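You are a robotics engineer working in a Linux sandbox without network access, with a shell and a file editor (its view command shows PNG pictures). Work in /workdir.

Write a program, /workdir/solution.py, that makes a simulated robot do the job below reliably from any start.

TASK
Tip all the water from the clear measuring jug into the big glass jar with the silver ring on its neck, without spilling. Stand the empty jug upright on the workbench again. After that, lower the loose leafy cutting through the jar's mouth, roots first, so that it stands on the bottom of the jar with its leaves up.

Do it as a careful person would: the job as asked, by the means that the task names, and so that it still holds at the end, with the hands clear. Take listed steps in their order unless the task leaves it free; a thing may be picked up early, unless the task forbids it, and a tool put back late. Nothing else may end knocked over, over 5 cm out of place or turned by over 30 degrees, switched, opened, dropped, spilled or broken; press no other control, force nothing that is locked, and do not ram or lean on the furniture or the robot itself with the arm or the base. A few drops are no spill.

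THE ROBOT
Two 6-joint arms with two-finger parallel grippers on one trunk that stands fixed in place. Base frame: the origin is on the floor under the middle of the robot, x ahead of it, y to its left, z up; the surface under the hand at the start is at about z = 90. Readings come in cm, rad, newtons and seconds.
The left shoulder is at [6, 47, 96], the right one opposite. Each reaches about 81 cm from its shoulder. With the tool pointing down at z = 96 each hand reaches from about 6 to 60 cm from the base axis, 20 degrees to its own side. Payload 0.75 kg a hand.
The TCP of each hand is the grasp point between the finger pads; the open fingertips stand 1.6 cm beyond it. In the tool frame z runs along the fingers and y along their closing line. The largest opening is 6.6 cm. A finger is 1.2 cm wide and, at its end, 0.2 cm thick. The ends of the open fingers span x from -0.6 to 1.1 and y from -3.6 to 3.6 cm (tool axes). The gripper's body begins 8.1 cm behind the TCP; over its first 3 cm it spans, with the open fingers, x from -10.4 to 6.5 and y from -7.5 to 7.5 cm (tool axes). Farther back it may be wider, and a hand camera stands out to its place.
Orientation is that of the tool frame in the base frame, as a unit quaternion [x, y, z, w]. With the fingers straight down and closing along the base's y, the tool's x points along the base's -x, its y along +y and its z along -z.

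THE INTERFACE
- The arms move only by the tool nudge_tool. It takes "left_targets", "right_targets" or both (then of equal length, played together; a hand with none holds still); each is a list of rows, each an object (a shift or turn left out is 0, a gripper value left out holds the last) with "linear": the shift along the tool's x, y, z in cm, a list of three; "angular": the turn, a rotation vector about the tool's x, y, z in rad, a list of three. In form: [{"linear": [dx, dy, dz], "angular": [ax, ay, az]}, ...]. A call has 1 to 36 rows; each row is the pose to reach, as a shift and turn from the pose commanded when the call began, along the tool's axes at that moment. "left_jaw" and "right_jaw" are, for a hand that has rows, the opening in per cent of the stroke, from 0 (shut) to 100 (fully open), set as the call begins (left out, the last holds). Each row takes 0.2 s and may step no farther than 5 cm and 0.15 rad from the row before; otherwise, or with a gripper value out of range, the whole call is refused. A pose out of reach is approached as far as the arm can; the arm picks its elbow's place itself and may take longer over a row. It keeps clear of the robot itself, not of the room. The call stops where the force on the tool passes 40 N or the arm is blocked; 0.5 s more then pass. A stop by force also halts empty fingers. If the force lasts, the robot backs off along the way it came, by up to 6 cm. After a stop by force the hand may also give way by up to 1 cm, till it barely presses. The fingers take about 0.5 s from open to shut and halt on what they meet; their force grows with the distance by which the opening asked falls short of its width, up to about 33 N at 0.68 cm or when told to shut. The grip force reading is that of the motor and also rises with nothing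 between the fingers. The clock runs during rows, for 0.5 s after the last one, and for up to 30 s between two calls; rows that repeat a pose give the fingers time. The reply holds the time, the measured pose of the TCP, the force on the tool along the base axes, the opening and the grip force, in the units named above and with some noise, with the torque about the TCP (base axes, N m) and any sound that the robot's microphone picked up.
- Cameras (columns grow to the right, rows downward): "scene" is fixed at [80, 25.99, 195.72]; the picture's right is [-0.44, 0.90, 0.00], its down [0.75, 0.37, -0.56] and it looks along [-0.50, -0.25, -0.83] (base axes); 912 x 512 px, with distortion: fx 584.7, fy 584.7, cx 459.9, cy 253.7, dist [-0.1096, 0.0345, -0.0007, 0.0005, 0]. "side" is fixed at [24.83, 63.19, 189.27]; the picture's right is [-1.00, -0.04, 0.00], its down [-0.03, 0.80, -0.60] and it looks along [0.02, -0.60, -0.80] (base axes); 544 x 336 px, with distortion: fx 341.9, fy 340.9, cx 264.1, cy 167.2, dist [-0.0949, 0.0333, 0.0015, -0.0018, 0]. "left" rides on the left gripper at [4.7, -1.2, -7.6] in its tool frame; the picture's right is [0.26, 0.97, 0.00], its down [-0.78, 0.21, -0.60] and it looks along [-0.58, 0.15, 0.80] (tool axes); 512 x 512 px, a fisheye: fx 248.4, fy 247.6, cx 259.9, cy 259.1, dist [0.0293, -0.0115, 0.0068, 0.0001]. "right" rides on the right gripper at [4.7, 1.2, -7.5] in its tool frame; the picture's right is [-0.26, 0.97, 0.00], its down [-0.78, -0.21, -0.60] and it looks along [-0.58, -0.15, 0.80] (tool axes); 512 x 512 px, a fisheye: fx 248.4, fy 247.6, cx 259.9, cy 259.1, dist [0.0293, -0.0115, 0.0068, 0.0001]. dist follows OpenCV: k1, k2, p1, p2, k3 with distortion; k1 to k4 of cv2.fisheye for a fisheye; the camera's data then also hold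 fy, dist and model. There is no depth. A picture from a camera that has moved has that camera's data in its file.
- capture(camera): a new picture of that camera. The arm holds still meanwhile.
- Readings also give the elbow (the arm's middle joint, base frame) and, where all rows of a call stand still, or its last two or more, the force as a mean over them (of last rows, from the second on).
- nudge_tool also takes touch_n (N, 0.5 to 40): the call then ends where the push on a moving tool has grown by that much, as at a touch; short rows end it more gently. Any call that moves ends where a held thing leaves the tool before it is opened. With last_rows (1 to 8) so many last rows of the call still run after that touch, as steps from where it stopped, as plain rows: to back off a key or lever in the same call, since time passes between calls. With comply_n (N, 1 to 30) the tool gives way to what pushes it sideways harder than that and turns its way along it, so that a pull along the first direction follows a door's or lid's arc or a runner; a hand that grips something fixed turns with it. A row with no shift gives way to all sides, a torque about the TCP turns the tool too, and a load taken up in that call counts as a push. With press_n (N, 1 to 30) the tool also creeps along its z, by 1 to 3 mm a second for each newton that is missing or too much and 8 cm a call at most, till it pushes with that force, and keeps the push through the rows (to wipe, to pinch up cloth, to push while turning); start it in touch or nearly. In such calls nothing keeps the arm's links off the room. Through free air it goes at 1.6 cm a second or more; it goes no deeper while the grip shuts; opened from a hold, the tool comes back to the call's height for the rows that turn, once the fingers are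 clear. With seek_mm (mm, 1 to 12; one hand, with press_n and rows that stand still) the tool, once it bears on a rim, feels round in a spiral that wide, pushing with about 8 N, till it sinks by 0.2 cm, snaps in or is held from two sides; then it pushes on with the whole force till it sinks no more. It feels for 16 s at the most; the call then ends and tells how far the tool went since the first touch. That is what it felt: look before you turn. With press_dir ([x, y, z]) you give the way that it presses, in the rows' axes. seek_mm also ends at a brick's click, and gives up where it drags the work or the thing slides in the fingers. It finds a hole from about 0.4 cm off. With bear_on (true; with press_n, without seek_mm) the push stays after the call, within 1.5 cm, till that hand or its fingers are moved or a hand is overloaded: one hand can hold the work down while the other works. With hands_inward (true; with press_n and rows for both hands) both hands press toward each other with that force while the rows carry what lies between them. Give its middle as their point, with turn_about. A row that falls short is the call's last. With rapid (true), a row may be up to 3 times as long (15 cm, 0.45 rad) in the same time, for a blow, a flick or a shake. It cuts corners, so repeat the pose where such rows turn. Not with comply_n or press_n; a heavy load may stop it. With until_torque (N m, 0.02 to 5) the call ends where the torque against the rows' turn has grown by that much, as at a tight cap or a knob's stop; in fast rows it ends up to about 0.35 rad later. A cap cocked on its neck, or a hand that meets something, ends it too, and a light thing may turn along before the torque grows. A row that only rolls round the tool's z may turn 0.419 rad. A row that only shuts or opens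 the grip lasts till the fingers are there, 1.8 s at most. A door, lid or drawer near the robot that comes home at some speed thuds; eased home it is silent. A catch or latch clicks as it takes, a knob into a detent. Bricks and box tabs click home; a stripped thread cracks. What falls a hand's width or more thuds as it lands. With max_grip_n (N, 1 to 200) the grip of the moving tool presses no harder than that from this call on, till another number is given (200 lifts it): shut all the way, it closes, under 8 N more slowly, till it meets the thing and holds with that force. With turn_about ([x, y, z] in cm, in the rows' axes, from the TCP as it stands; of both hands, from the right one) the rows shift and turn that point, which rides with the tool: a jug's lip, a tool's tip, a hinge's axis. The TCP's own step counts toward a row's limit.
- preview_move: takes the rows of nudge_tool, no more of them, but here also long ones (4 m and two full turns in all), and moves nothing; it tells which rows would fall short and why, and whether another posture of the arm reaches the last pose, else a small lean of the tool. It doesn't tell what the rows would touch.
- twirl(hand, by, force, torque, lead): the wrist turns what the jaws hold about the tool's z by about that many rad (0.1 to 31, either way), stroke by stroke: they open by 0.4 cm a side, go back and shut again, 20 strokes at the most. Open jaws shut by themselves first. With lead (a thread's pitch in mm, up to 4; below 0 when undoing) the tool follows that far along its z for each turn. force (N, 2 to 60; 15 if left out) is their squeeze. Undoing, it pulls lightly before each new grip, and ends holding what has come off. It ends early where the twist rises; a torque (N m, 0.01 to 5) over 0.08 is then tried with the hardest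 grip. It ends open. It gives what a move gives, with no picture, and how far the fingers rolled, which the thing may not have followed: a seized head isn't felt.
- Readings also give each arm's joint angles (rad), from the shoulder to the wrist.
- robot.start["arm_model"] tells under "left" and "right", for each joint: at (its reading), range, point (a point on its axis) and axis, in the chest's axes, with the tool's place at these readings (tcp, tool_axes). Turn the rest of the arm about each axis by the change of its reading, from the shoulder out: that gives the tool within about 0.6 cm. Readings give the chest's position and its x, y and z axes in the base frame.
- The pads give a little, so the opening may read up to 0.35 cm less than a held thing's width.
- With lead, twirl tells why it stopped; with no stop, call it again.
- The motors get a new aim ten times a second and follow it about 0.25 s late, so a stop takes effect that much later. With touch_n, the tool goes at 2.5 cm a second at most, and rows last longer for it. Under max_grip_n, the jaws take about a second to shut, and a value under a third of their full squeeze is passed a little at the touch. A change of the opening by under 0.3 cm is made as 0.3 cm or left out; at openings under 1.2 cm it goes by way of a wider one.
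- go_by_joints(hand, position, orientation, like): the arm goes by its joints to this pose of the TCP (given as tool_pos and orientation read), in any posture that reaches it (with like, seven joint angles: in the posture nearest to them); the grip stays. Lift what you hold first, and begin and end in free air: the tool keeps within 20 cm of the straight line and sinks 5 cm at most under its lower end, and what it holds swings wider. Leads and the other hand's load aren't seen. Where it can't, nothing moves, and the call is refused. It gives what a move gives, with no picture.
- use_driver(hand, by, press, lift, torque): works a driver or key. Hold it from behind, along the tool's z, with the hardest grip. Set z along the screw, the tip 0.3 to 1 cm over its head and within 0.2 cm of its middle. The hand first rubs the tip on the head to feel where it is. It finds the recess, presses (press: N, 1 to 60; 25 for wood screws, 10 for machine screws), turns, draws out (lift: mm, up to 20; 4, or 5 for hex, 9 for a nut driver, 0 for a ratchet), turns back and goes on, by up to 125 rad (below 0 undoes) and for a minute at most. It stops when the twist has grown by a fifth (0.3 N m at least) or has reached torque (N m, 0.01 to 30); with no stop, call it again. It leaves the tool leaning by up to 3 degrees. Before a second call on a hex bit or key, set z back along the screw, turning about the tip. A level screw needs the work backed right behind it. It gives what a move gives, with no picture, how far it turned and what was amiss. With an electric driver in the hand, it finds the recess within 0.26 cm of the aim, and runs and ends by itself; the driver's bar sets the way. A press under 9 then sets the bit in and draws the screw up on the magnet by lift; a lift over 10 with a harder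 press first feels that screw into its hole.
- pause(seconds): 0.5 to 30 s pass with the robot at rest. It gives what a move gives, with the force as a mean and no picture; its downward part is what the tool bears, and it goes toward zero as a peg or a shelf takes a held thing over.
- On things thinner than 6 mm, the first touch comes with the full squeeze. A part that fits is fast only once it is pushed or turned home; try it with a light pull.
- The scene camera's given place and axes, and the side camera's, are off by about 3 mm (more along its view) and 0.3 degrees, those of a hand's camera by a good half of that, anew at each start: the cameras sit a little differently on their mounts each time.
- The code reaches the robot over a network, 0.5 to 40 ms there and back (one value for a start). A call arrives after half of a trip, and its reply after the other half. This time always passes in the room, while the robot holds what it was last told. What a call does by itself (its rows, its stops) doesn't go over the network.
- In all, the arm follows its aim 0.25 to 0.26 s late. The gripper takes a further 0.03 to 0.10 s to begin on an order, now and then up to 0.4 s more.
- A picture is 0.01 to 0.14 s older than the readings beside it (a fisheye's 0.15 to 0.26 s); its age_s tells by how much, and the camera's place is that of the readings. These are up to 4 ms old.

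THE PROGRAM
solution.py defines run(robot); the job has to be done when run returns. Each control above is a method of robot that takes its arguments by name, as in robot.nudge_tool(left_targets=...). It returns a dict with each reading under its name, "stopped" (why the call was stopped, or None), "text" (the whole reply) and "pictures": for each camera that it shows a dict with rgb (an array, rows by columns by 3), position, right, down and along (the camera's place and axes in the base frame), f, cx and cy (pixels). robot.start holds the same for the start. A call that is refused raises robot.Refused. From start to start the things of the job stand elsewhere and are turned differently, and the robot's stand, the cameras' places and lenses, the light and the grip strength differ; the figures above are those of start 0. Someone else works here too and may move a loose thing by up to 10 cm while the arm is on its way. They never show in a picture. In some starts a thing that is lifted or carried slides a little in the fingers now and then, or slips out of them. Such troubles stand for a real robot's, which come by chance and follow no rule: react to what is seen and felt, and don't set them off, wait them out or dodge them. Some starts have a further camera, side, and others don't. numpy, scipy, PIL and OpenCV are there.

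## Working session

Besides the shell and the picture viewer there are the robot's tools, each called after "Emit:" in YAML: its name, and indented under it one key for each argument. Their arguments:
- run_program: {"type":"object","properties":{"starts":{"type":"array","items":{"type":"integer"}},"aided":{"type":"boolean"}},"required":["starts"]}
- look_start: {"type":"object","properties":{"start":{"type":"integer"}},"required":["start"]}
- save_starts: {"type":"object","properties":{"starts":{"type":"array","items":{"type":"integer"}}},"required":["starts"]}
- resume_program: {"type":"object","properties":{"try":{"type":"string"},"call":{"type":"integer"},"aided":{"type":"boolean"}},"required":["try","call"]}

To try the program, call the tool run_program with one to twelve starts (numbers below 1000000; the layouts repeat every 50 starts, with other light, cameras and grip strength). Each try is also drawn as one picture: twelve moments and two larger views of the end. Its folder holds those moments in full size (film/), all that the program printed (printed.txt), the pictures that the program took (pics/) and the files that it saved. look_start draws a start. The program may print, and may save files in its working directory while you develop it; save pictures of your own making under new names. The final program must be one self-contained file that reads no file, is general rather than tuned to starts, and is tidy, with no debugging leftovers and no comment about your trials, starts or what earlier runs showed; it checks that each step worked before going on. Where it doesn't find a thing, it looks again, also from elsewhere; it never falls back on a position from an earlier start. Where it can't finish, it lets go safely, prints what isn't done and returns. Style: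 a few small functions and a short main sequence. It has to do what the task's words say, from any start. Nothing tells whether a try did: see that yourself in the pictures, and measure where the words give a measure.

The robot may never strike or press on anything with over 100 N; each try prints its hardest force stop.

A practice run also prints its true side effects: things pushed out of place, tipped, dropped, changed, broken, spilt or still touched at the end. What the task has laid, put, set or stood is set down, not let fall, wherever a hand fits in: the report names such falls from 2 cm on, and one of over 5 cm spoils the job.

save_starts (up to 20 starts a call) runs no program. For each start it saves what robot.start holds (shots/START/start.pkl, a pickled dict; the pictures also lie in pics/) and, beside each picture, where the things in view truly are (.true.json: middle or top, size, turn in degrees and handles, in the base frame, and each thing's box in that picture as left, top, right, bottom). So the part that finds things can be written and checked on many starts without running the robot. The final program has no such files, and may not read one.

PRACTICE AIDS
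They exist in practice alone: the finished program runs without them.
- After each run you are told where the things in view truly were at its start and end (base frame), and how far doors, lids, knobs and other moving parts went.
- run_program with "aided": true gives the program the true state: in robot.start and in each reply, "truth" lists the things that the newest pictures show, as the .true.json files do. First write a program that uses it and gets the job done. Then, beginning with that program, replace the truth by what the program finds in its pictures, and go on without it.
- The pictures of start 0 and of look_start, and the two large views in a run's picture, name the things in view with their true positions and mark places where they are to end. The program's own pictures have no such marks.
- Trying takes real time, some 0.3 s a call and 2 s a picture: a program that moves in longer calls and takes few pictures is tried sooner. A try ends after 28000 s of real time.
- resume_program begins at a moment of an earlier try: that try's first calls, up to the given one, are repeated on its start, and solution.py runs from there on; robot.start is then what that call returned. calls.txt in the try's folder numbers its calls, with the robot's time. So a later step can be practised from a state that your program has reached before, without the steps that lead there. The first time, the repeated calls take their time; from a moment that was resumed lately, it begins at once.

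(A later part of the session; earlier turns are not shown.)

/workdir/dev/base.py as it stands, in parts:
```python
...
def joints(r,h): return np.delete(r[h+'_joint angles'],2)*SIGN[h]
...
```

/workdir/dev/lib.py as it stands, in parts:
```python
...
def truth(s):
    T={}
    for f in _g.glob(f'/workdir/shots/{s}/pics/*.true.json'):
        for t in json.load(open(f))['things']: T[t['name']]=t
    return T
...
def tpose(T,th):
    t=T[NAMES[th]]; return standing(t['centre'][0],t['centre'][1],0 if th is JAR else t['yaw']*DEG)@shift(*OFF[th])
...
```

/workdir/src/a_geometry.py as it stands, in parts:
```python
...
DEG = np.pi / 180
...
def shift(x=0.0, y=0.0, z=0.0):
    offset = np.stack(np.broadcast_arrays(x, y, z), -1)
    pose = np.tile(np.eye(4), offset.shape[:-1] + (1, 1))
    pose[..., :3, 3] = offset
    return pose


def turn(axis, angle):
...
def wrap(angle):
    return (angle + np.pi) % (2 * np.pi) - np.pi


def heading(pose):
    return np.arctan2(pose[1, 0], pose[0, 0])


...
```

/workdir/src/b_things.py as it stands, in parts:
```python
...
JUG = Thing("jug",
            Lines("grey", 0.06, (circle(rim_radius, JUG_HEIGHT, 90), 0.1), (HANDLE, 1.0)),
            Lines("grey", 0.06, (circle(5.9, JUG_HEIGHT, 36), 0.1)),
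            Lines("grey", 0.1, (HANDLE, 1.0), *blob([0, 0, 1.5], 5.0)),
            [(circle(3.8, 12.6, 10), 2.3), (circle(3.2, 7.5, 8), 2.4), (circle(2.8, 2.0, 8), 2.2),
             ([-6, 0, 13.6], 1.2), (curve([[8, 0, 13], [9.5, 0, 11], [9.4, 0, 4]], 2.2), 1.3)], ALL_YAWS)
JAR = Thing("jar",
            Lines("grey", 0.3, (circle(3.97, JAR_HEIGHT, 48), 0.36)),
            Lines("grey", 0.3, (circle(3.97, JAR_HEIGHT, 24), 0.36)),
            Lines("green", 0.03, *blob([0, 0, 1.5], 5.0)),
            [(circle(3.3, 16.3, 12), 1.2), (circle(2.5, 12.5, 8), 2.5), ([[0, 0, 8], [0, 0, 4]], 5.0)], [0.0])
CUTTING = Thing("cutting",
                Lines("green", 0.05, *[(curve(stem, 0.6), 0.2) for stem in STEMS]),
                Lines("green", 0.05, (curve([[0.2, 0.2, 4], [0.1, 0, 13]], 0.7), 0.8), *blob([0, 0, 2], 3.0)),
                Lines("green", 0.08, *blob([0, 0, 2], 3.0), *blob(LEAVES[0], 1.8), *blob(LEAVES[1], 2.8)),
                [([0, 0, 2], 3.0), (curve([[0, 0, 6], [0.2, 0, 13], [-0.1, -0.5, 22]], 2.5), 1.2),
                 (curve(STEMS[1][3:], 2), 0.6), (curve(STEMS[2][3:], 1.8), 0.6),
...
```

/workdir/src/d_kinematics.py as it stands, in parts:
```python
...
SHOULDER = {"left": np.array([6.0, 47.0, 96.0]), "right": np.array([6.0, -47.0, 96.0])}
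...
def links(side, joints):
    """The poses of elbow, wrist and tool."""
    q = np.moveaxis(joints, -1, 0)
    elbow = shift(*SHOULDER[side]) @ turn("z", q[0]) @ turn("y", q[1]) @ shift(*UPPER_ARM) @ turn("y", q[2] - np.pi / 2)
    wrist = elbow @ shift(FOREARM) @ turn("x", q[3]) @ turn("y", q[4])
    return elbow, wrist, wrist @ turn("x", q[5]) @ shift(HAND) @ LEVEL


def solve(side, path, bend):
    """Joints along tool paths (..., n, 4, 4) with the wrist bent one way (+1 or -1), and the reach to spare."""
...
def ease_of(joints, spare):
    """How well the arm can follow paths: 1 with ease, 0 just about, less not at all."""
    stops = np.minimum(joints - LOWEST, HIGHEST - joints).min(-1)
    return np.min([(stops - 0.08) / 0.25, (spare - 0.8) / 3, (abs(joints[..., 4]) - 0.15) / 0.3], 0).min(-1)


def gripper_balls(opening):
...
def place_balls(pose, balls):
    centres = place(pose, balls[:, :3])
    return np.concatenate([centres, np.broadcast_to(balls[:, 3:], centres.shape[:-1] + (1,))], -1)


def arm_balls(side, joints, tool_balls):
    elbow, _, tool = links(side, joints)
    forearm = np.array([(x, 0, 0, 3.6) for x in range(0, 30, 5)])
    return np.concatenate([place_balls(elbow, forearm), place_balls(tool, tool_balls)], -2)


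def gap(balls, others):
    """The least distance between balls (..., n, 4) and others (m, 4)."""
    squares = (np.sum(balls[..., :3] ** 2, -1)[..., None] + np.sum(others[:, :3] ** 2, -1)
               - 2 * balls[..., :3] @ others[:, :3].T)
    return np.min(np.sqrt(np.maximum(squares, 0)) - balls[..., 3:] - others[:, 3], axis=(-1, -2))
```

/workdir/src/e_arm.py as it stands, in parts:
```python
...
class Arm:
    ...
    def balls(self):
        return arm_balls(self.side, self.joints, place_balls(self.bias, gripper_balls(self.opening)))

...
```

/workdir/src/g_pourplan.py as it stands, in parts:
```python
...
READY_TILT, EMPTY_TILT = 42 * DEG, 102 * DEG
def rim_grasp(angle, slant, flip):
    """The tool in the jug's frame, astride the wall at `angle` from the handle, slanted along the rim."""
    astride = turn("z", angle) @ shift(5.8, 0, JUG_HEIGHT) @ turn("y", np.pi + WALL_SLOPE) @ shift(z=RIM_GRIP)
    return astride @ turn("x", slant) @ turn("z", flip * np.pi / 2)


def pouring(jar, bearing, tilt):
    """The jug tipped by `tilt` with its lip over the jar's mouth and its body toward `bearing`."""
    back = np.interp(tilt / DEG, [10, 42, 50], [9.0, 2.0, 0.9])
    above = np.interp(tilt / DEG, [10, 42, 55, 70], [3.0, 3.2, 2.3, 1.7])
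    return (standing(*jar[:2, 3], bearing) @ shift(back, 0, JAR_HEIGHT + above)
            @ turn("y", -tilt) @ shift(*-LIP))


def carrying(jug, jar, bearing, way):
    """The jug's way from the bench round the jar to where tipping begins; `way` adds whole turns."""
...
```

```bash
cd /workdir; cut -c1-260 runs/007_start18/printed.txt | head -120; ls runs/007_start18 runs/007_start18/pics | head -80
```

```text
GRASP 45 40 1 1 1.3541668513299074
6 pre jug/scene:0.96*1.0 jug/left:0.69*1.0 bias [-0.1  -0.5  -0.43  1.85 -2.06  1.55] w 4.49 truth ([42.4, 29.6, 97.2], 80.0, 0, 90.0)
9 pre2 jug/scene:0.92*1.0 jug/left:0.60*0.8 bias [-0.1  -0.58 -1.    1.18 -1.03  2.85] w 4.49 truth ([42.4, 29.6, 97.2], 80.0, 0, 90.0)
 miss [-0.04 -0.15 -0.23  0.37  0.07 -0.4 ]
 miss [ 0.17  0.18  0.19 -0.59  0.08  0.46]
15 at jug/left:0.36*0.5 bias [-1.4  -0.51 -2.19  1.86 -4.61  1.21] w 4.49 truth ([42.1, 29.3, 97.3], 76.0, 0, 90.0)
17 shut jug/left:0.42*0.4 bias [-1.4  -0.51 -2.19  1.86 -4.61  1.21] w 0.87 truth ([41.4, 28.5, 97.5], 64.0, 4, 89.7)
     tool in jug vs plan [-1.82  0.64 -0.8  -3.9  -8.   -0.49] lag [0.2 0.  0.5]
19 up jug/left:0.49*0.4 bias [-1.4  -0.51 -2.19  1.86 -4.61  1.21] w 0.87 truth ([41.3, 28.5, 99.7], 64.0, 3, 92.0)
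     tool in jug vs plan [-1.95  0.66 -0.76 -5.58 -6.05 -0.79] lag [0.19 0.14 1.65]
21 tilted jug/left:0.35*0.4 bias [-1.4  -0.51 -2.19  1.86 -4.61  1.21] w 0.87 truth ([42.0, 31.3, 104.2], 62.0, 42, 92.3)
     tool in jug vs plan [-2.19  0.59 -0.76 -8.03 -2.88 -2.72] lag [ 0.17 -0.14  0.75]
24 tilted jug/scene:0.48*0.9 jug/side:0.60*0.6 jug/left:0.27*0.3 bias [-2.2  -0.79 -2.26  0.62 -9.04  1.86] w 0.87 truth ([42.0, 31.3, 104.2], 62.0, 42, 92.3)
26 waited jug/left:0.35*0.4 bias [-2.2  -0.79 -2.26  0.62 -9.04  1.86] w 0.87 truth ([42.1, 31.2, 104.2], 62.0, 42, 92.4)
     tool in jug vs plan [-1.99  0.51 -0.94 -8.01 -2.03 -2.99] lag [ 0.17 -0.14  0.75]
28 back jug/left:0.60*0.4 bias [-2.2  -0.79 -2.26  0.62 -9.04  1.86] w 0.87 truth ([40.5, 27.7, 100.0], 64.0, 7, 91.6)
     tool in jug vs plan [-1.83  0.6  -1.07 -6.37 -7.93 -0.03] lag [-0.03  0.21  1.28]
32 down jug/left:0.58*0.4 bias [-2.2  -0.79 -2.26  0.62 -9.04  1.86] w 0.87 truth ([41.0, 29.6, 97.4], 67.0, 1, 89.9)
     tool in jug vs plan [-1.86  0.6  -1.12 -6.94 -9.07  0.64] lag [ 0.01  0.   -0.08]
36 left jug/scene:0.94*1.0 jug/left:0.24*1.0 bias [-2.2  -0.79 -2.26  0.62 -9.04  1.86] w 3.97 truth ([40.2, 29.6, 97.2], 71.0, 0, 90.0)
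GRASP 90 0 1 1 1.0786841920278791
42 pre jug/scene:0.99*1.0 jug/left:0.32*0.9 bias [ -2.54  -1.03  -2.81   4.04 -12.24   0.3 ] w 4.47 truth ([40.2, 29.6, 97.2], 71.0, 0, 90.0)
45 pre2 jug/scene:0.97*0.9 jug/left:0.36*0.7 bias [ -2.47  -0.17  -2.87   1.23 -14.     3.01] w 4.44 truth ([40.1, 29.4, 97.4], 71.0, 2, 89.9)
   call 46 nudge_tool STOPPED stopped in row 5 (left hand): the force on the tool passed its limit at 42 N (the readings are from after the stop); the commanded pose is now the measured one
   call 46 nudge_tool ['stops so far: 1, the hardest at 42 N', 'stopped in row 5 (left hand): the force on the tool passed its limit at 42 N (the readings are from after the stop); the commanded pose is now the measured one']
 miss [-0.07  0.42 -4.33  0.52  0.61  2.82]
   call 47 nudge_tool ['stops so far: 1, the hardest at 42 N']
   call 48 nudge_tool ['stops so far: 1, the hardest at 42 N']
 miss [ 0.1  -0.11  0.01  0.09  0.15 -0.08]
49 at jug/left:0.33*0.5 bias [ -2.14  -0.22  -2.97   0.24 -15.33   5.96] w 4.47 truth ([39.1, 29.0, 97.2], 71.0, 0, 90.0)
   call 50 nudge_tool ['stops so far: 1, the hardest at 42 N']
51 shut jug/left:0.10*0.5 bias [ -2.14  -0.22  -2.97   0.24 -15.33   5.96] w 0.46 truth ([39.9, 24.7, 97.6], 33.0, 4, 89.8)
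     tool in jug vs plan [ 0.56 -0.28 -0.05 -0.62 -0.98  8.43] lag [-0.21  0.29 -1.49]
   call 52 nudge_tool ['stops so far: 1, the hardest at 42 N']
53 up jug/left:0.13*0.5 bias [ -2.14  -0.22  -2.97   0.24 -15.33   5.96] w 0.43 truth ([39.8, 26.4, 100.2], 39.0, 5, 92.1)
     tool in jug vs plan [ 0.56 -0.28 -0.05 -0.62 -0.98  8.43] lag [0.18 0.22 0.25]
   call 54 nudge_tool ['stops so far: 1, the hardest at 42 N']
55 tilted jug/left:0.16*0.5 bias [ -2.14  -0.22  -2.97   0.24 -15.33   5.96] w 0.43 truth ([41.2, 27.9, 104.0], 31.0, 41, 91.7)
     tool in jug vs plan [ 0.56 -0.28 -0.05 -0.62 -0.98  8.43] lag [ 0.32  0.17 -0.84]
58 tilted jug/scene:0.48*0.9 jug/side:0.56*0.5 jug/left:0.18*0.5 bias [ -1.28  -0.07  -3.53  -0.87 -16.08   8.66] w 0.43 truth ([41.2, 27.9, 104.0], 31.0, 41, 91.7)
   call 59 pause ['stops so far: 1, the hardest at 42 N']
60 waited jug/left:0.42*0.5 bias [ -1.28  -0.07  -3.53  -0.87 -16.08   8.66] w 0.43 truth ([41.2, 27.8, 104.0], 31.0, 41, 91.7)
     tool in jug vs plan [-0.06 -0.65  0.53 -6.4   1.39  7.55] lag [ 0.32  0.17 -0.84]
   call 61 nudge_tool ['stops so far: 1, the hardest at 42 N']
62 back jug/left:0.17*0.4 bias [ -1.28  -0.07  -3.53  -0.87 -16.08   8.66] w 0.43 truth ([41.2, 26.9, 100.9], 41.0, 6, 92.6)
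     tool in jug vs plan [-0.06 -0.65  0.53 -6.4   1.39  7.55] lag [-0.11  0.26 -0.3 ]
   call 63 nudge_tool ['stops so far: 1, the hardest at 42 N']
   call 64 nudge_tool ['stops so far: 1, the hardest at 42 N']
   call 65 nudge_tool ['stops so far: 1, the hardest at 42 N']
   call 66 nudge_tool ['stops so far: 1, the hardest at 42 N']
   call 67 nudge_tool ['stops so far: 1, the hardest at 42 N']
   call 68 nudge_tool STOPPED stopped in row 5 (left hand): the force on the tool passed its limit at 40 N (the readings are from after the stop); the commanded pose is now the measured one
   call 68 nudge_tool ['stops so far: 2, the hardest at 42 N', 'stopped in row 5 (left hand): the force on the tool passed its limit at 40 N (the readings are from after the stop); the commanded pose is now the measured one']
69 down jug/left:0.05*0.5 bias [ -1.28  -0.07  -3.53  -0.87 -16.08   8.66] w 0.52 truth ([40.4, 25.1, 97.3], 35.0, 1, 89.9)
     tool in jug vs plan [-0.06 -0.65  0.53 -6.4   1.39  7.55] lag [0. 0. 0.]
   call 70 nudge_tool ['stops so far: 2, the hardest at 42 N']
   call 71 nudge_tool ['stops so far: 2, the hardest at 42 N']
73 left jug/scene:0.70*0.9 jug/left:0.39*0.7 bias [ -1.17   0.06  -3.86   0.21 -16.41  11.32] w 4.0 truth ([40.4, 25.0, 97.2], 35.0, 0, 90.0)
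GRASP 40 55 1 1 1.5493996634016602
   call 74 go_by_joints ['stops so far: 2, the hardest at 42 N']
   call 75 go_by_joints ['stops so far: 2, the hardest at 42 N']
   call 76 go_by_joints ['stops so far: 2, the hardest at 42 N']
   call 77 nudge_tool ['stops so far: 2, the hardest at 42 N']
79 pre jug/scene:0.76*1.0 jug/left:0.52*1.0 bias [ -0.96   0.37  -3.69   1.36 -16.77   6.23] w 4.52 truth ([40.4, 25.0, 97.2], 35.0, 0, 90.0)
   call 80 nudge_tool ['stops so far: 2, the hardest at 42 N']
82 pre2 jug/scene:0.76*1.0 jug/left:0.42*1.0 bias [ -1.09   0.73  -4.05   0.2  -19.47   6.77] w 4.52 truth ([42.8, 24.9, 97.2], 33.0, 0, 90.0)
   call 83 nudge_tool STOPPED stopped in row 4 (left hand): the force on the tool passed its limit at 40 N (the readings are from after the stop); the commanded pose is now the measured one
   call 83 nudge_tool ['stops so far: 3, the hardest at 42 N', 'stopped in row 4 (left hand): the force on the tool passed its limit at 40 N (the readings are from after the stop); the commanded pose is now the measured one']
 miss [-1.61  0.39 -7.33  0.51 -5.61 -4.7 ]
   call 84 nudge_tool STOPPED stopped in row 13 (left hand): the force on the tool passed its limit at 40 N (the readings are from after the stop); the commanded pose is now the measured one
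   call 84 nudge_tool ['stops so far: 4, the hardest at 42 N', 'stopped in row 13 (left hand): the force on the tool passed its limit at 40 N (the readings are from after the stop); the commanded pose is now the measured one']
   call 85 nudge_tool STOPPED stopped in row 10 (left hand): the force on the tool passed its limit at 40 N (the readings are from after the stop); the commanded pose is now the measured one
   call 85 nudge_tool ['stops so far: 5, the hardest at 42 N', 'stopped in row 10 (left hand): the force on the tool passed its limit at 40 N (the readings are from after the stop); the commanded pose is now the measured one']
   call 86 nudge_tool STOPPED stopped in row 11 (left hand): the force on the tool passed its limit at 40 N (the readings are from after the stop); the commanded pose is now the measured one
   call 86 nudge_tool ['stops so far: 6, the hardest at 42 N', 'stopped in row 11 (left hand): the force on the tool passed its limit at 40 N (the readings are from after the stop); the commanded pose is now the measured one']
   call 87 nudge_tool STOPPED stopped in row 11 (left hand): the force on the tool passed its limit at 40 N (the readings are from after the stop); the commanded pose is now the measured one
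   call 87 nudge_tool ['stops so far: 7, the hardest at 42 N', 'stopped in row 11 (left hand): the force on the tool passed its limit at 40 N (the readings are from after the stop); the commanded pose is now the measured one']
 miss [-3.93 -0.49 -3.56  5.38 -5.26 -5.69]
88 at jug/left:0.38*0.9 bias [ -0.41   1.05  -4.2    0.04 -17.26   8.15] w 4.52 truth ([48.5, 25.0, 97.2], 32.0, 0, 90.0)
   call 89 nudge_tool ['stops so far: 7, the hardest at 42 N']
90 shut jug/left:0.32*0.9 bias [ -0.41   1.05  -4.2    0.04 -17.26   8.15] w 0.35 truth ([44.1, 18.8, 98.4], -25.0, 17, 89.5)
     tool in jug vs plan [ -2.79  -0.11  -5.7    2.08 -11.25   0.17] lag [ 0.05  0.1  -0.21]
   call 91 nudge_tool ['stops so far: 7, the hardest at 42 N']
92 up jug/left:0.24*0.9 bias [ -0.41   1.05  -4.2    0.04 -17.26   8.15] w 0.35 truth ([44.1, 20.9, 98.6], -14.0, 22, 89.3)
     tool in jug vs plan [ -2.79  -0.11  -5.7    2.08 -11.25   0.17] lag [ 0.02 -0.02 -0.21]
   call 93 nudge_tool ['stops so far: 7, the hardest at 42 N']
94 tilted jug/left:0.41*0.9 bias [ -0.41   1.05  -4.2    0.04 -17.26   8.15] w 0.32 truth ([44.5, 27.1, 98.5], -12.0, 30, 88.6)
     tool in jug vs plan [ -3.1   -0.19  -5.55  -2.31 -20.92   7.28] lag [ 0.12 -0.22  0.27]
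97 tilted jug/scene:0.61*1.0 jug/side:0.48*0.7 jug/left:0.48*0.8 bias [ -0.87  -0.17  -4.64   6.57 -15.45   2.37] w 0.32 truth ([44.5, 27.1, 98.5], -12.0, 30, 88.6)
   call 98 pause ['stops so far: 7, the hardest at 42 N']
99 waited jug/left:0.45*0.8 bias [ -0.87  -0.17  -4.64   6.57 -15.45   2.37] w 0.32 truth ([44.5, 27.1, 98.6], -12.0, 30, 88.6)
     tool in jug vs plan [ -3.13  -0.25  -5.32  -3.54 -21.21   4.9 ] lag [ 0.12 -0.22  0.27]
   call 100 nudge_tool STOPPED stopped in row 18 (left hand): the force on the tool passed its limit at 40 N (the readings are from after the stop); the commanded pose is now the measured one
   call 100 nudge_tool ['stops so far: 8, the hardest at 42 N', 'stopped in row 18 (left hand): the force on the tool passed its limit at 40 N (the readings are from after the stop); the commanded pose is now the measured one']
101 back jug/left:0.19*0.8 bias [ -0.87  -0.17  -4.64   6.57 -15.45   2.37] w 0.35 truth ([44.9, 27.2, 99.3], -8.0, 11, 90.6)
     tool in jug vs plan [ -3.13  -0.25  -5.32  -3.54 -21.21   4.9 ] lag [0. 0. 0.]
   call 102 nudge_tool ['stops so far: 8, the hardest at 42 N']
   call 103 nudge_tool ['stops so far: 8, the hardest at 42 N']
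   call 104 nudge_tool ['stops so far: 8, the hardest at 42 N']
   call 105 nudge_tool ['stops so far: 8, the hardest at 42 N']
   call 106 nudge_tool STOPPED stopped in row 3 (left hand): the force on the tool passed its limit at 46 N (the readings are from after the stop); the commanded pose is now the measured one
   call 106 nudge_tool ['stops so far: 9, the hardest at 46 N', 'stopped in row 3 (left hand): the force on the tool passed its limit at 46 N (the readings are from after the stop); the commanded pose is now the measured one']
   call 107 nudge_tool ['stops so far: 9, the hardest at 46 N']
108 down jug/left:0.37*0.8 bias [ -0.87  -0.17  -4.64   6.57 -15.45   2.37] w 0.29 truth ([45.7, 27.1, 98.2], -13.0, 17, 89.0)
     tool in jug vs plan [ -2.92  -0.22  -5.26  -1.81 -19.81   2.26] lag [-0.39 -0.58 -2.28]
   call 109 nudge_tool ['stops so far: 9, the hardest at 46 N']
   call 110 nudge_tool ['stops so far: 9, the hardest at 46 N']
112 left jug/scene:0.40*1.0 jug/left:0.52*1.0 bias [ -2.05  -0.05  -4.7    4.85 -18.51   2.87] w 4.0 truth ([45.7, 27.7, 97.2], 10.0, 0, 90.0)
GRASP 55 20 1 1 1.5332394111960899
   call 113 go_by_joints ['stops so far: 9, the hardest at 46 N']
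   call 114 go_by_joints ['stops so far: 9, the hardest at 46 N']
   call 115 go_by_joints ['stops so far: 9, the hardest at 46 N']
   call 116 nudge_tool ['stops so far: 9, the hardest at 46 N']
118 pre jug/scene:0.71*1.0 jug/left:0.33*1.0 bias [ -2.7   -0.48  -4.59   4.14 -24.85   2.78] w 4.49 truth ([45.7, 27.7, 97.2], 10.0, 0, 90.0)
   call 119 nudge_tool ['stops so far: 9, the hardest at 46 N']
121 pre2 jug/scene:0.67*1.0 jug/left:0.42*0.8 bias [ -2.62   0.42  -4.5    1.04 -26.28  -2.96] w 4.52 truth ([45.6, 27.7, 97.3], 10.0, 1, 89.9)
   call 122 nudge_tool STOPPED stopped in row 4 (left hand): the force on the tool passed its limit at 44 N (the readings are from after the stop); the commanded pose is now the measured one
   call 122 nudge_tool ['stops so far: 10, the hardest at 46 N', 'stopped in row 4 (left hand): the force on the tool passed its limit at 44 N (the readings are from after the stop); the commanded pose is now the measured one']
 miss [  1.16  -0.19  -8.5   -2.07  -4.67 -16.66]
   call 123 nudge_tool STOPPED stopped in row 10 (left hand): the force on the tool passed its limit at 40 N (the readings are from after the stop); the commanded pose is now the measured one
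runs/007_start18:
calls.txt
film
film.png
pics
printed.txt
solution.py

runs/007_start18/pics:
000_left.json
000_left.png
000_right.json
000_right.png
000_scene.json
000_scene.png
000_side.json
000_side.png
006_scene.json
006_scene.png
007_left.json
007_left.png
009_scene.json
009_scene.png
010_left.json
010_left.png
017_left.json
017_left.png
019_left.json
019_left.png
021_left.json
021_left.png
024_left.json
024_left.png
025_scene.json
025_scene.png
026_side.json
026_side.png
027_left.json
027_left.png
030_left.json
030_left.png
032_left.json
032_left.png
037_left.json
037_left.png
041_scene.json
041_scene.png
042_left.json
042_left.png
048_scene.json
048_scene.png
049_left.json
049_left.png
051_scene.json
051_scene.png
052_left.json
052_left.png
057_left.json
057_left.png
059_left.json
059_left.png
061_left.json
061_left.png
064_left.json
064_left.png
065_scene.json
065_scene.png
066_side.json
066_side.png
067_left.json
067_left.png
070_left.json
070_left.png
072_left.json
072_left.png
081_left.json
081_left.png
084_scene.json
084_scene.png
085_left.json
```

View /workdir/runs/007_start18/film.png

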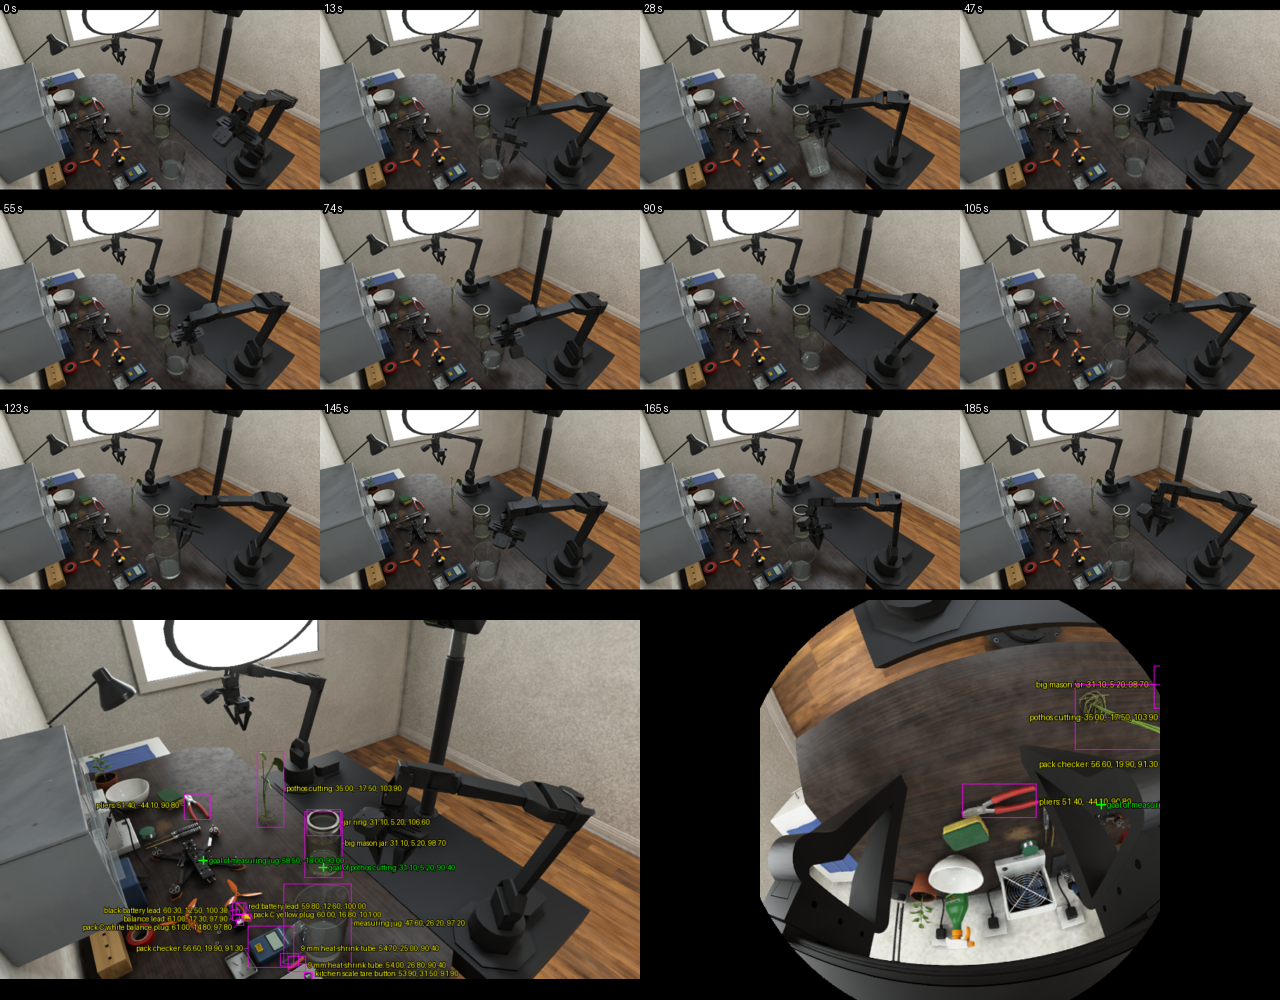

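```bash
cd /workdir; head -45 runs/007_start18/calls.txt | cut -c1-150; cat runs/007_start18/pics/007_left.json; python3 -c "
import cv2,numpy as np
ims=[cv2.imread(f'runs/007_start18/pics/{n}_left.png') for n in ('007','010','017','019','024','042')]
cv2.imwrite('pics/a.png',np.vstack([np.hstack(ims[:3]),np.hstack(ims[3:])]))"
```

```text
1 1.1 s go_by_joints
2 3.1 s go_by_joints
3 4.3 s go_by_joints
4 6.0 s nudge_tool
5 6.0 s capture
6 6.1 s capture
7 7.9 s nudge_tool
8 7.9 s capture
9 7.9 s capture
10 9.9 s nudge_tool
11 11.0 s nudge_tool
12 12.1 s nudge_tool
13 13.3 s nudge_tool
14 14.5 s nudge_tool
15 14.5 s capture
16 16.3 s nudge_tool
17 16.3 s capture
18 17.9 s nudge_tool
19 17.9 s capture
20 21.8 s nudge_tool
21 21.8 s capture
22 21.9 s capture
23 21.9 s capture
24 21.9 s capture
25 27.7 s pause
26 27.8 s capture
27 31.9 s nudge_tool
28 32.0 s capture
29 33.6 s nudge_tool
30 34.9 s nudge_tool
31 36.4 s nudge_tool
32 36.5 s capture
33 38.5 s nudge_tool
34 40.6 s nudge_tool
35 40.6 s capture
36 40.7 s capture
37 41.9 s go_by_joints
38 43.4 s go_by_joints
39 44.6 s go_by_joints
40 46.8 s nudge_tool
41 46.8 s capture
42 46.8 s capture
43 49.0 s nudge_tool
44 49.0 s capture
45 49.0 s capture
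{"position": [27.54, 24.16, 112.22], "right": [-0.7086, 0.6661, -0.233], "down": [0.0194, 0.3485, 0.9371], "along": [0.7054, 0.6595, -0.2598], "f": 248.4, "cx": 259.9, "cy": 259.1, "fy": 247.6, "dist": [0.0293, -0.0115, 0.0068, 0.0001], "model": "fisheye", "age_s": 0.237}
```

View /workdir/pics/a.png

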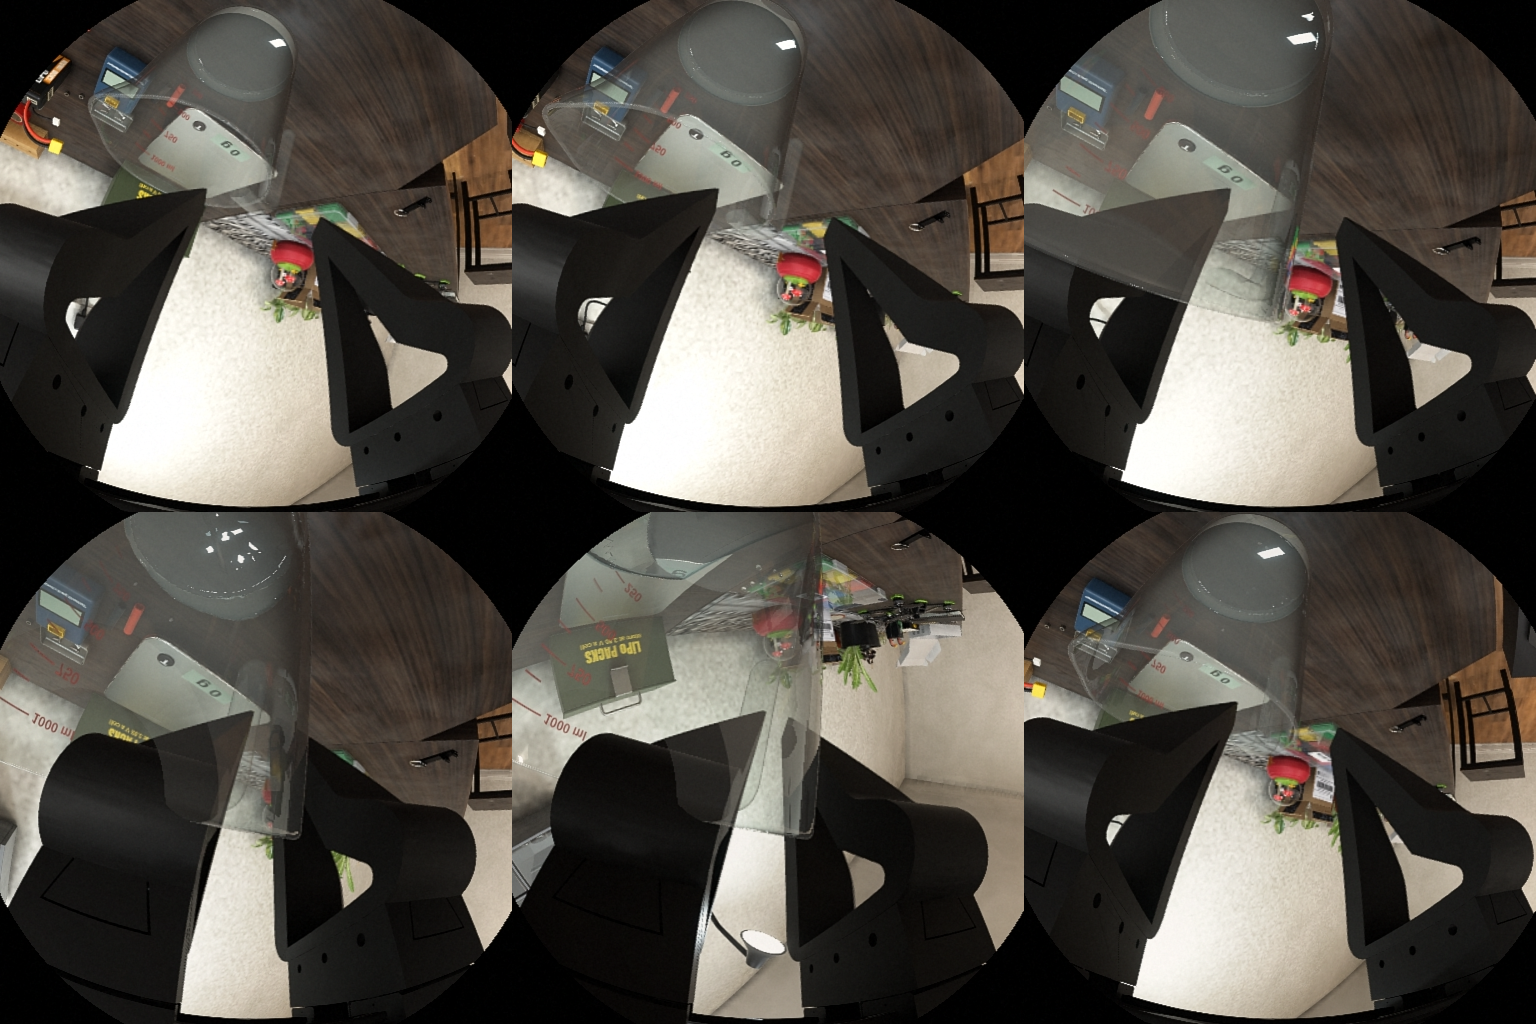

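```bash
cd /workdir; cat shots/18/pics/000_scene.true.json | python3 -c "
import json,sys; d=json.load(sys.stdin); print([k for k in d]); [print(t) for t in d['things'] if t['name'] in ('measuring jug','pothos cutting','big mason jar')]; print({k:v for k,v in d.items() if k!='things'})"; python3 -c "
import cv2,numpy as np
a=cv2.imread('runs/007_start18/pics/025_scene.png');b=cv2.imread('runs/007_start18/pics/000_scene.png')
d=np.clip(128+4*(a.astype(float)-b),0,255).astype(np.uint8)
c=lambda i:cv2.resize(i[250:500,380:630],None,fx=2.5,fy=2.5,interpolation=cv2.INTER_CUBIC)
cv2.imwrite('pics/a.png',np.hstack([np.clip(c(a)*1.5,0,255).astype(np.uint8),c(d)]))"
```

```text
['time_s', 'things']
{'name': 'measuring jug', 'centre': [42.4, 29.6, 97.2], 'size': [17.3, 12.0, 14.5], 'yaw': 80.0, 'tilt': 0, 'foot_top_z': [90.0, 104.5], 'handles': [[43.7, 37.6, 98.0]], 'box': [450, 371, 530, 500]}
{'name': 'big mason jar', 'centre': [31.1, 5.2, 98.7], 'size': [9.8, 9.8, 17.4], 'yaw': 48.0, 'tilt': 0, 'foot_top_z': [90.0, 107.4], 'box': [434, 273, 487, 367]}
{'name': 'pothos cutting', 'centre': [35.0, -17.5, 103.9], 'size': [15.9, 10.2, 27.8], 'yaw': -119.0, 'tilt': 0, 'foot_top_z': [90.0, 117.8], 'box': [366, 187, 404, 295]}
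{'time_s': 0.0}
```

View /workdir/pics/a.png

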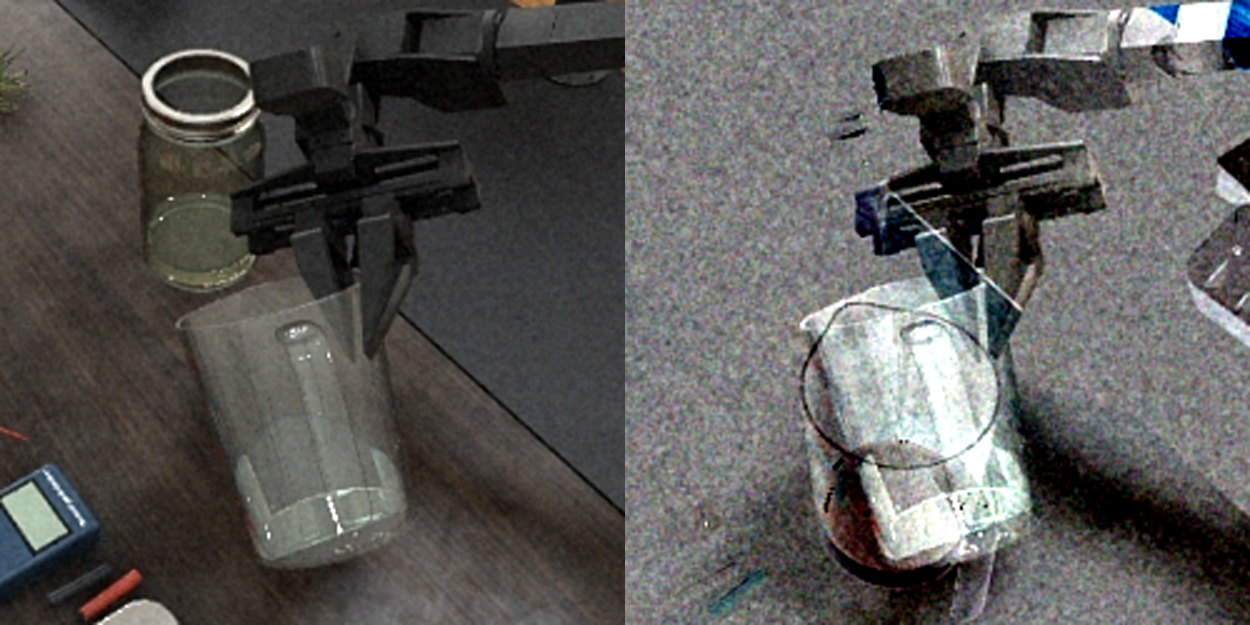

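```bash
cd /workdir
python3 - <<'E'
import re
s=open('src/d_kinematics.py').read()
i=s.index('def arm_balls')
s=s[:i]+'''def arm_balls(side, joints, tool_balls):
    """The balls of forearm and tool."""
    elbow, _, tool = links(side, joints)
    forearm = np.array([(x, 0, 0, 3.6) for x in range(0, 30, 5)])
    return np.concatenate([place_balls(elbow, forearm), place_balls(tool, tool_balls)], -2)


def shoulder_balls(side, joints):
    """The balls of the arm's foot and upper arm."""
    turret = shift(*SHOULDER[side]) @ turn("z", joints[..., 0])
    foot = place_balls(turret, np.array([(0, 0, -2, 7.5), (0, 0, -9, 10.0)]))
    upper = place_balls(turret @ turn("y", joints[..., 1]), np.array([(0, 0, z, 3.8) for z in range(8, 31, 5)]))
    return np.concatenate([foot, upper], -2)


def gap(balls, others):
    """The least distance between balls (..., n, 4) and others (..., m, 4)."""
    squares = (np.sum(balls[..., :, None, :3] ** 2, -1) + np.sum(others[..., None, :, :3] ** 2, -1)
               - 2 * balls[..., :3] @ np.swapaxes(others[..., :3], -1, -2))
    return np.min(np.sqrt(np.maximum(squares, 0)) - balls[..., :, None, 3] - others[..., None, :, 3], axis=(-1, -2))


'''
open('src/d_kinematics.py','w').write(s)
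E
cat > dev/p2.py <<'E'
exec(open('/workdir/dev/lib.py').read())
def handle_grasp(way, slant, flip):
    """astride the down bar, coming from the jug's side"""
    return shift(9.45,0,8.5) @ turn('x', np.pi+way*slant) @ turn('z', flip*np.pi/2) @ shift(z=0.3)
def ways(jug,jar,db=(0,)):
    W=[];K=[]
    for b in np.arange(-180,180,10)*DEG:
        for w in (-1,0,1):
            if abs(wrap(b-heading(jug))+2*np.pi*w)>300*DEG: continue
            for d in db:
                W.append(np.concatenate([carrying(jug,jar,b,w),pouring(jar,b+d*DEG*np.linspace(0,1,7)[1:],np.linspace(READY_TILT,EMPTY_TILT,7)[1:]) if d==0 else np.array([pouring(jar,b+d*DEG*f,np.array(READY_TILT+f*(EMPTY_TILT-READY_TILT))) for f in np.linspace(0,1,7)[1:]])])); K.append((round(b/DEG),w,d))
    return np.array(W),K
fam={'rim45/20':[rim_grasp(sg*45*DEG,sg*20*DEG,f) for sg in(1,-1) for f in(1,-1)],
 'rim45/40':[rim_grasp(sg*45*DEG,sg*40*DEG,f) for sg in(1,-1) for f in(1,-1)]}
for sl in (30,40,50,60,75): fam[f'h{sl}']=[handle_grasp(w,sl*DEG,f) for w in(1,-1) for f in(1,-1)]
print('           ',list(fam))
for s in range(30):
    T=truth(s); jug,jar,cut=[tpose(T,t) for t in (JUG,JAR,CUTTING)]
    W,K=ways(jug,jar); back=max(p[0,3] for p in (jug,jar,cut))+19
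    others=np.vstack([place_balls(jar,JAR.balls),place_balls(cut,CUTTING.balls)])
    row=[]
    for name,G in fam.items():
        G=np.array(G); tools=W[:,None]@G[None,:,None]; tools=np.concatenate([tools[:,:,:1]@shift(z=-7),tools],2)
        best=(-9,)
        for bend in (1,-1):
            J,sp=solve('left',tools,bend); e=np.minimum(ease_of(J,sp),1)
            for i in np.argsort(-e.ravel())[:300]:
                i=np.unravel_index(i,e.shape)
                if e[i]<=best[0]: break
                B=arm_balls('left',J[i],gripper_balls(3)); Ld=place_balls(W[i[0]],JUG.balls); sh=shoulder_balls('left',J[i])
                c=min(gap(B,others).min(),(B[...,2]-B[...,3]).min()-92,back-(B[...,0]+B[...,3]).max(),gap(B[:,6:],sh).min(),gap(Ld[:14],others).min(),gap(Ld,sh[1:]).min(),back-(Ld[...,0]+Ld[...,3]).max())
                v=min(e[i],(c-0.5)/2)
                if v>best[0]: best=(v,K[i[0]][0],i[1],bend)
        row.append(f'{best[0]:5.1f}'+(f'({best[1]:4d},{best[2]},{best[3]:2d})' if best[0]>0 else ' '*11))
    print(f'{s:2d} jug {norm(jug[:2,3]-SHOULDER["left"][:2]):.0f} y{heading(jug)/DEG:4.0f} jar {norm(jar[:2,3]-SHOULDER["left"][:2]):.0f}',*row)
E
time python3 dev/p2.py
```

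```text
            ['rim45/20', 'rim45/40', 'h30', 'h40', 'h50', 'h60', 'h75']
 0 jug 26 y  92 jar 50   0.5(-150,3, 1)   0.8(  60,0, 1)   1.0(  70,3, 1)   1.0(  60,3, 1)   1.0(  80,3, 1)   0.4( 100,3, 1)  -1.1           
 1 jug 46 y-170 jar 67  -2.1             -0.1             -2.3             -1.3             -0.4             -0.1              0.0(-170,0, 1)
 2 jug 42 y 155 jar 54   0.7(-150,3, 1)  -0.6              1.0(-150,0, 1)   1.0(-170,0, 1)   1.0(-180,0, 1)   1.0( 170,0, 1)   0.6( 160,0, 1)
 3 jug 36 y -82 jar 61  -0.3              0.9(-160,3, 1)  -0.4             -0.0              0.8(-160,0, 1)   0.5(-160,0, 1)  -0.3           
 4 jug 45 y -92 jar 61  -0.2              0.9(-160,3, 1)  -0.3              0.7(-150,0, 1)   1.0(-150,0, 1)   0.9(-150,0, 1)  -0.1           
 5 jug 39 y 170 jar 52   1.0(-150,3, 1)   0.4(-180,3, 1)   1.0(-170,0, 1)   1.0(-180,0, 1)   1.0(-180,0, 1)   1.0( 170,0, 1)   0.6( 150,0, 1)
 6 jug 45 y -69 jar 59   0.1(-150,3, 1)   0.9(-160,3, 1)  -0.1              0.9(-150,0, 1)   0.2(-150,0, 1)  -0.3             -0.8           
 7 jug 37 y-178 jar 58   0.3(-150,3, 1)   0.9(-160,2, 1)   0.1(-150,0, 1)   1.0(-150,0, 1)   0.9(-160,0, 1)   0.4(-170,0, 1)   0.6(-180,0, 1)
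 8 jug 30 y-158 jar 60  -0.3              0.9(-160,2, 1)  -0.5              0.5(-160,0, 1)   1.0(-170,0, 1)   1.0(-160,0, 1)  -0.0           
 9 jug 32 y  -5 jar 47   0.8(  60,0, 1)   0.9(  70,0, 1)   1.0(  70,3, 1)   1.0(  60,3, 1)   1.0(  80,3, 1)   0.5(  60,3, 1)  -0.4           
10 jug 46 y-128 jar 54   1.0(-150,3, 1)   0.9(-130,3, 1)   1.0(-150,0, 1)   1.0(-150,0, 1)   0.1(-180,0, 1)  -0.1              0.4(-120,0,-1)
11 jug 30 y -55 jar 52   0.8(-160,3, 1)   0.9(-160,3, 1)   1.0(-160,0, 1)   1.0(-170,0, 1)   1.0(-180,0, 1)   0.5( 160,0, 1)  -0.3           
12 jug 45 y 180 jar 62  -0.7              0.6(-160,2, 1)  -0.8              0.1(-150,0, 1)   0.2(-160,0, 1)   0.3(-170,0, 1)   0.6(-180,0, 1)
13 jug 35 y   6 jar 55   1.0(-140,3, 1)   0.9(  70,0, 1)   0.5(-150,0, 1)   1.0(  60,3, 1)   1.0(  60,3, 1)   0.4(  60,3, 1)  -0.3           
14 jug 27 y  75 jar 49   1.0(  40,1, 1)   0.9(  40,0, 1)   1.0(  50,3, 1)   1.0(  70,3, 1)   1.0(  40,3, 1)   0.5(  40,3, 1)  -0.4           
15 jug 41 y  14 jar 56   0.5(  50,0, 1)   0.8(  60,0, 1)  -0.1              0.6(  60,3, 1)   1.0(  60,3, 1)   0.2(  60,3, 1)  -1.2           
16 jug 43 y 179 jar 61  -0.4              0.9(-160,2, 1)  -0.5              0.5(-160,0, 1)   0.8(-170,0, 1)   0.2( 170,0, 1)   0.6( 170,0, 1)
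17 jug 30 y -63 jar 50   1.0(-150,3, 1)   0.9(-160,3, 1)   1.0(-170,0, 1)   1.0(-180,0, 1)   1.0(-180,0, 1)   0.6(-150,0, 1)   0.1(-130,0,-1)
18 jug 41 y  80 jar 49   1.0(  30,1, 1)   0.9(  40,0, 1)   1.0(  40,3, 1)   0.9(  60,3, 1)   0.1(  30,3, 1)  -0.1             -0.1           
19 jug 38 y -21 jar 59  -0.2              0.9(-160,3, 1)  -0.3              0.6(-150,0, 1)   1.0(-150,0, 1)   0.6(-150,0, 1)  -1.4           
20 jug 32 y 100 jar 51   1.0(  40,1, 1)   0.9(  40,0, 1)   1.0(  50,3, 1)   1.0(  60,3, 1)   1.0(  70,3, 1)   1.0(  80,3, 1)   0.6( 100,3, 1)
21 jug 31 y 115 jar 51   0.5(-150,2, 1)   0.5(  60,0, 1)   1.0(-150,0, 1)   1.0(  60,3, 1)   1.0(  60,3, 1)   1.0(  80,3, 1)   0.6( 100,3, 1)
22 jug 49 y 167 jar 58   0.3(-150,3, 1)  -1.2              0.4(  40,3, 1)   1.0(-150,0, 1)   0.9(-160,0, 1)   0.8(-180,0, 1)   0.6( 170,0, 1)
23 jug 43 y  13 jar 54   0.5(  40,0, 1)   0.8(  50,0, 1)   0.4(  50,3, 1)   1.0(  50,3, 1)   1.0(  50,3, 1)   0.2(  50,3, 1)  -1.1           
24 jug 31 y 100 jar 51   0.4(  60,0, 1)   0.8(  60,1, 1)   0.9(  60,3, 1)   1.0(  60,3, 1)   1.0(  70,3, 1)   1.0(  80,3, 1)   0.5(  80,3, 1)
25 jug 45 y  92 jar 53   1.0(  40,1, 1)   0.9(  40,1, 1)   0.5(  50,3, 1)   1.0(  50,3, 1)   1.0(  60,3, 1)   1.0(  70,3, 1)   0.6(  80,3, 1)
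26 jug 45 y-176 jar 71  -3.2             -1.3             -3.3             -2.3             -1.4             -0.7             -0.9           
27 jug 38 y-150 jar 52   1.0(-160,2, 1)   0.9(-160,2, 1)   1.0(-170,0, 1)   1.0(-180,0, 1)   1.0(-170,0, 1)   1.0( 160,0, 1)   0.6( 150,0, 1)
28 jug 31 y -48 jar 53   1.0(-150,3, 1)   0.9(-160,3, 1)   1.0(-150,0, 1)   1.0(-170,0, 1)   1.0(-180,0, 1)   0.6(-150,0, 1)  -0.2           
29 jug 45 y -59 jar 61  -0.4              0.9(-160,3, 1)  -1.2             -1.4             -1.6             -2.0             -2.3           
real	0m5.378s
user	0m4.644s
sys	0m0.503s
```

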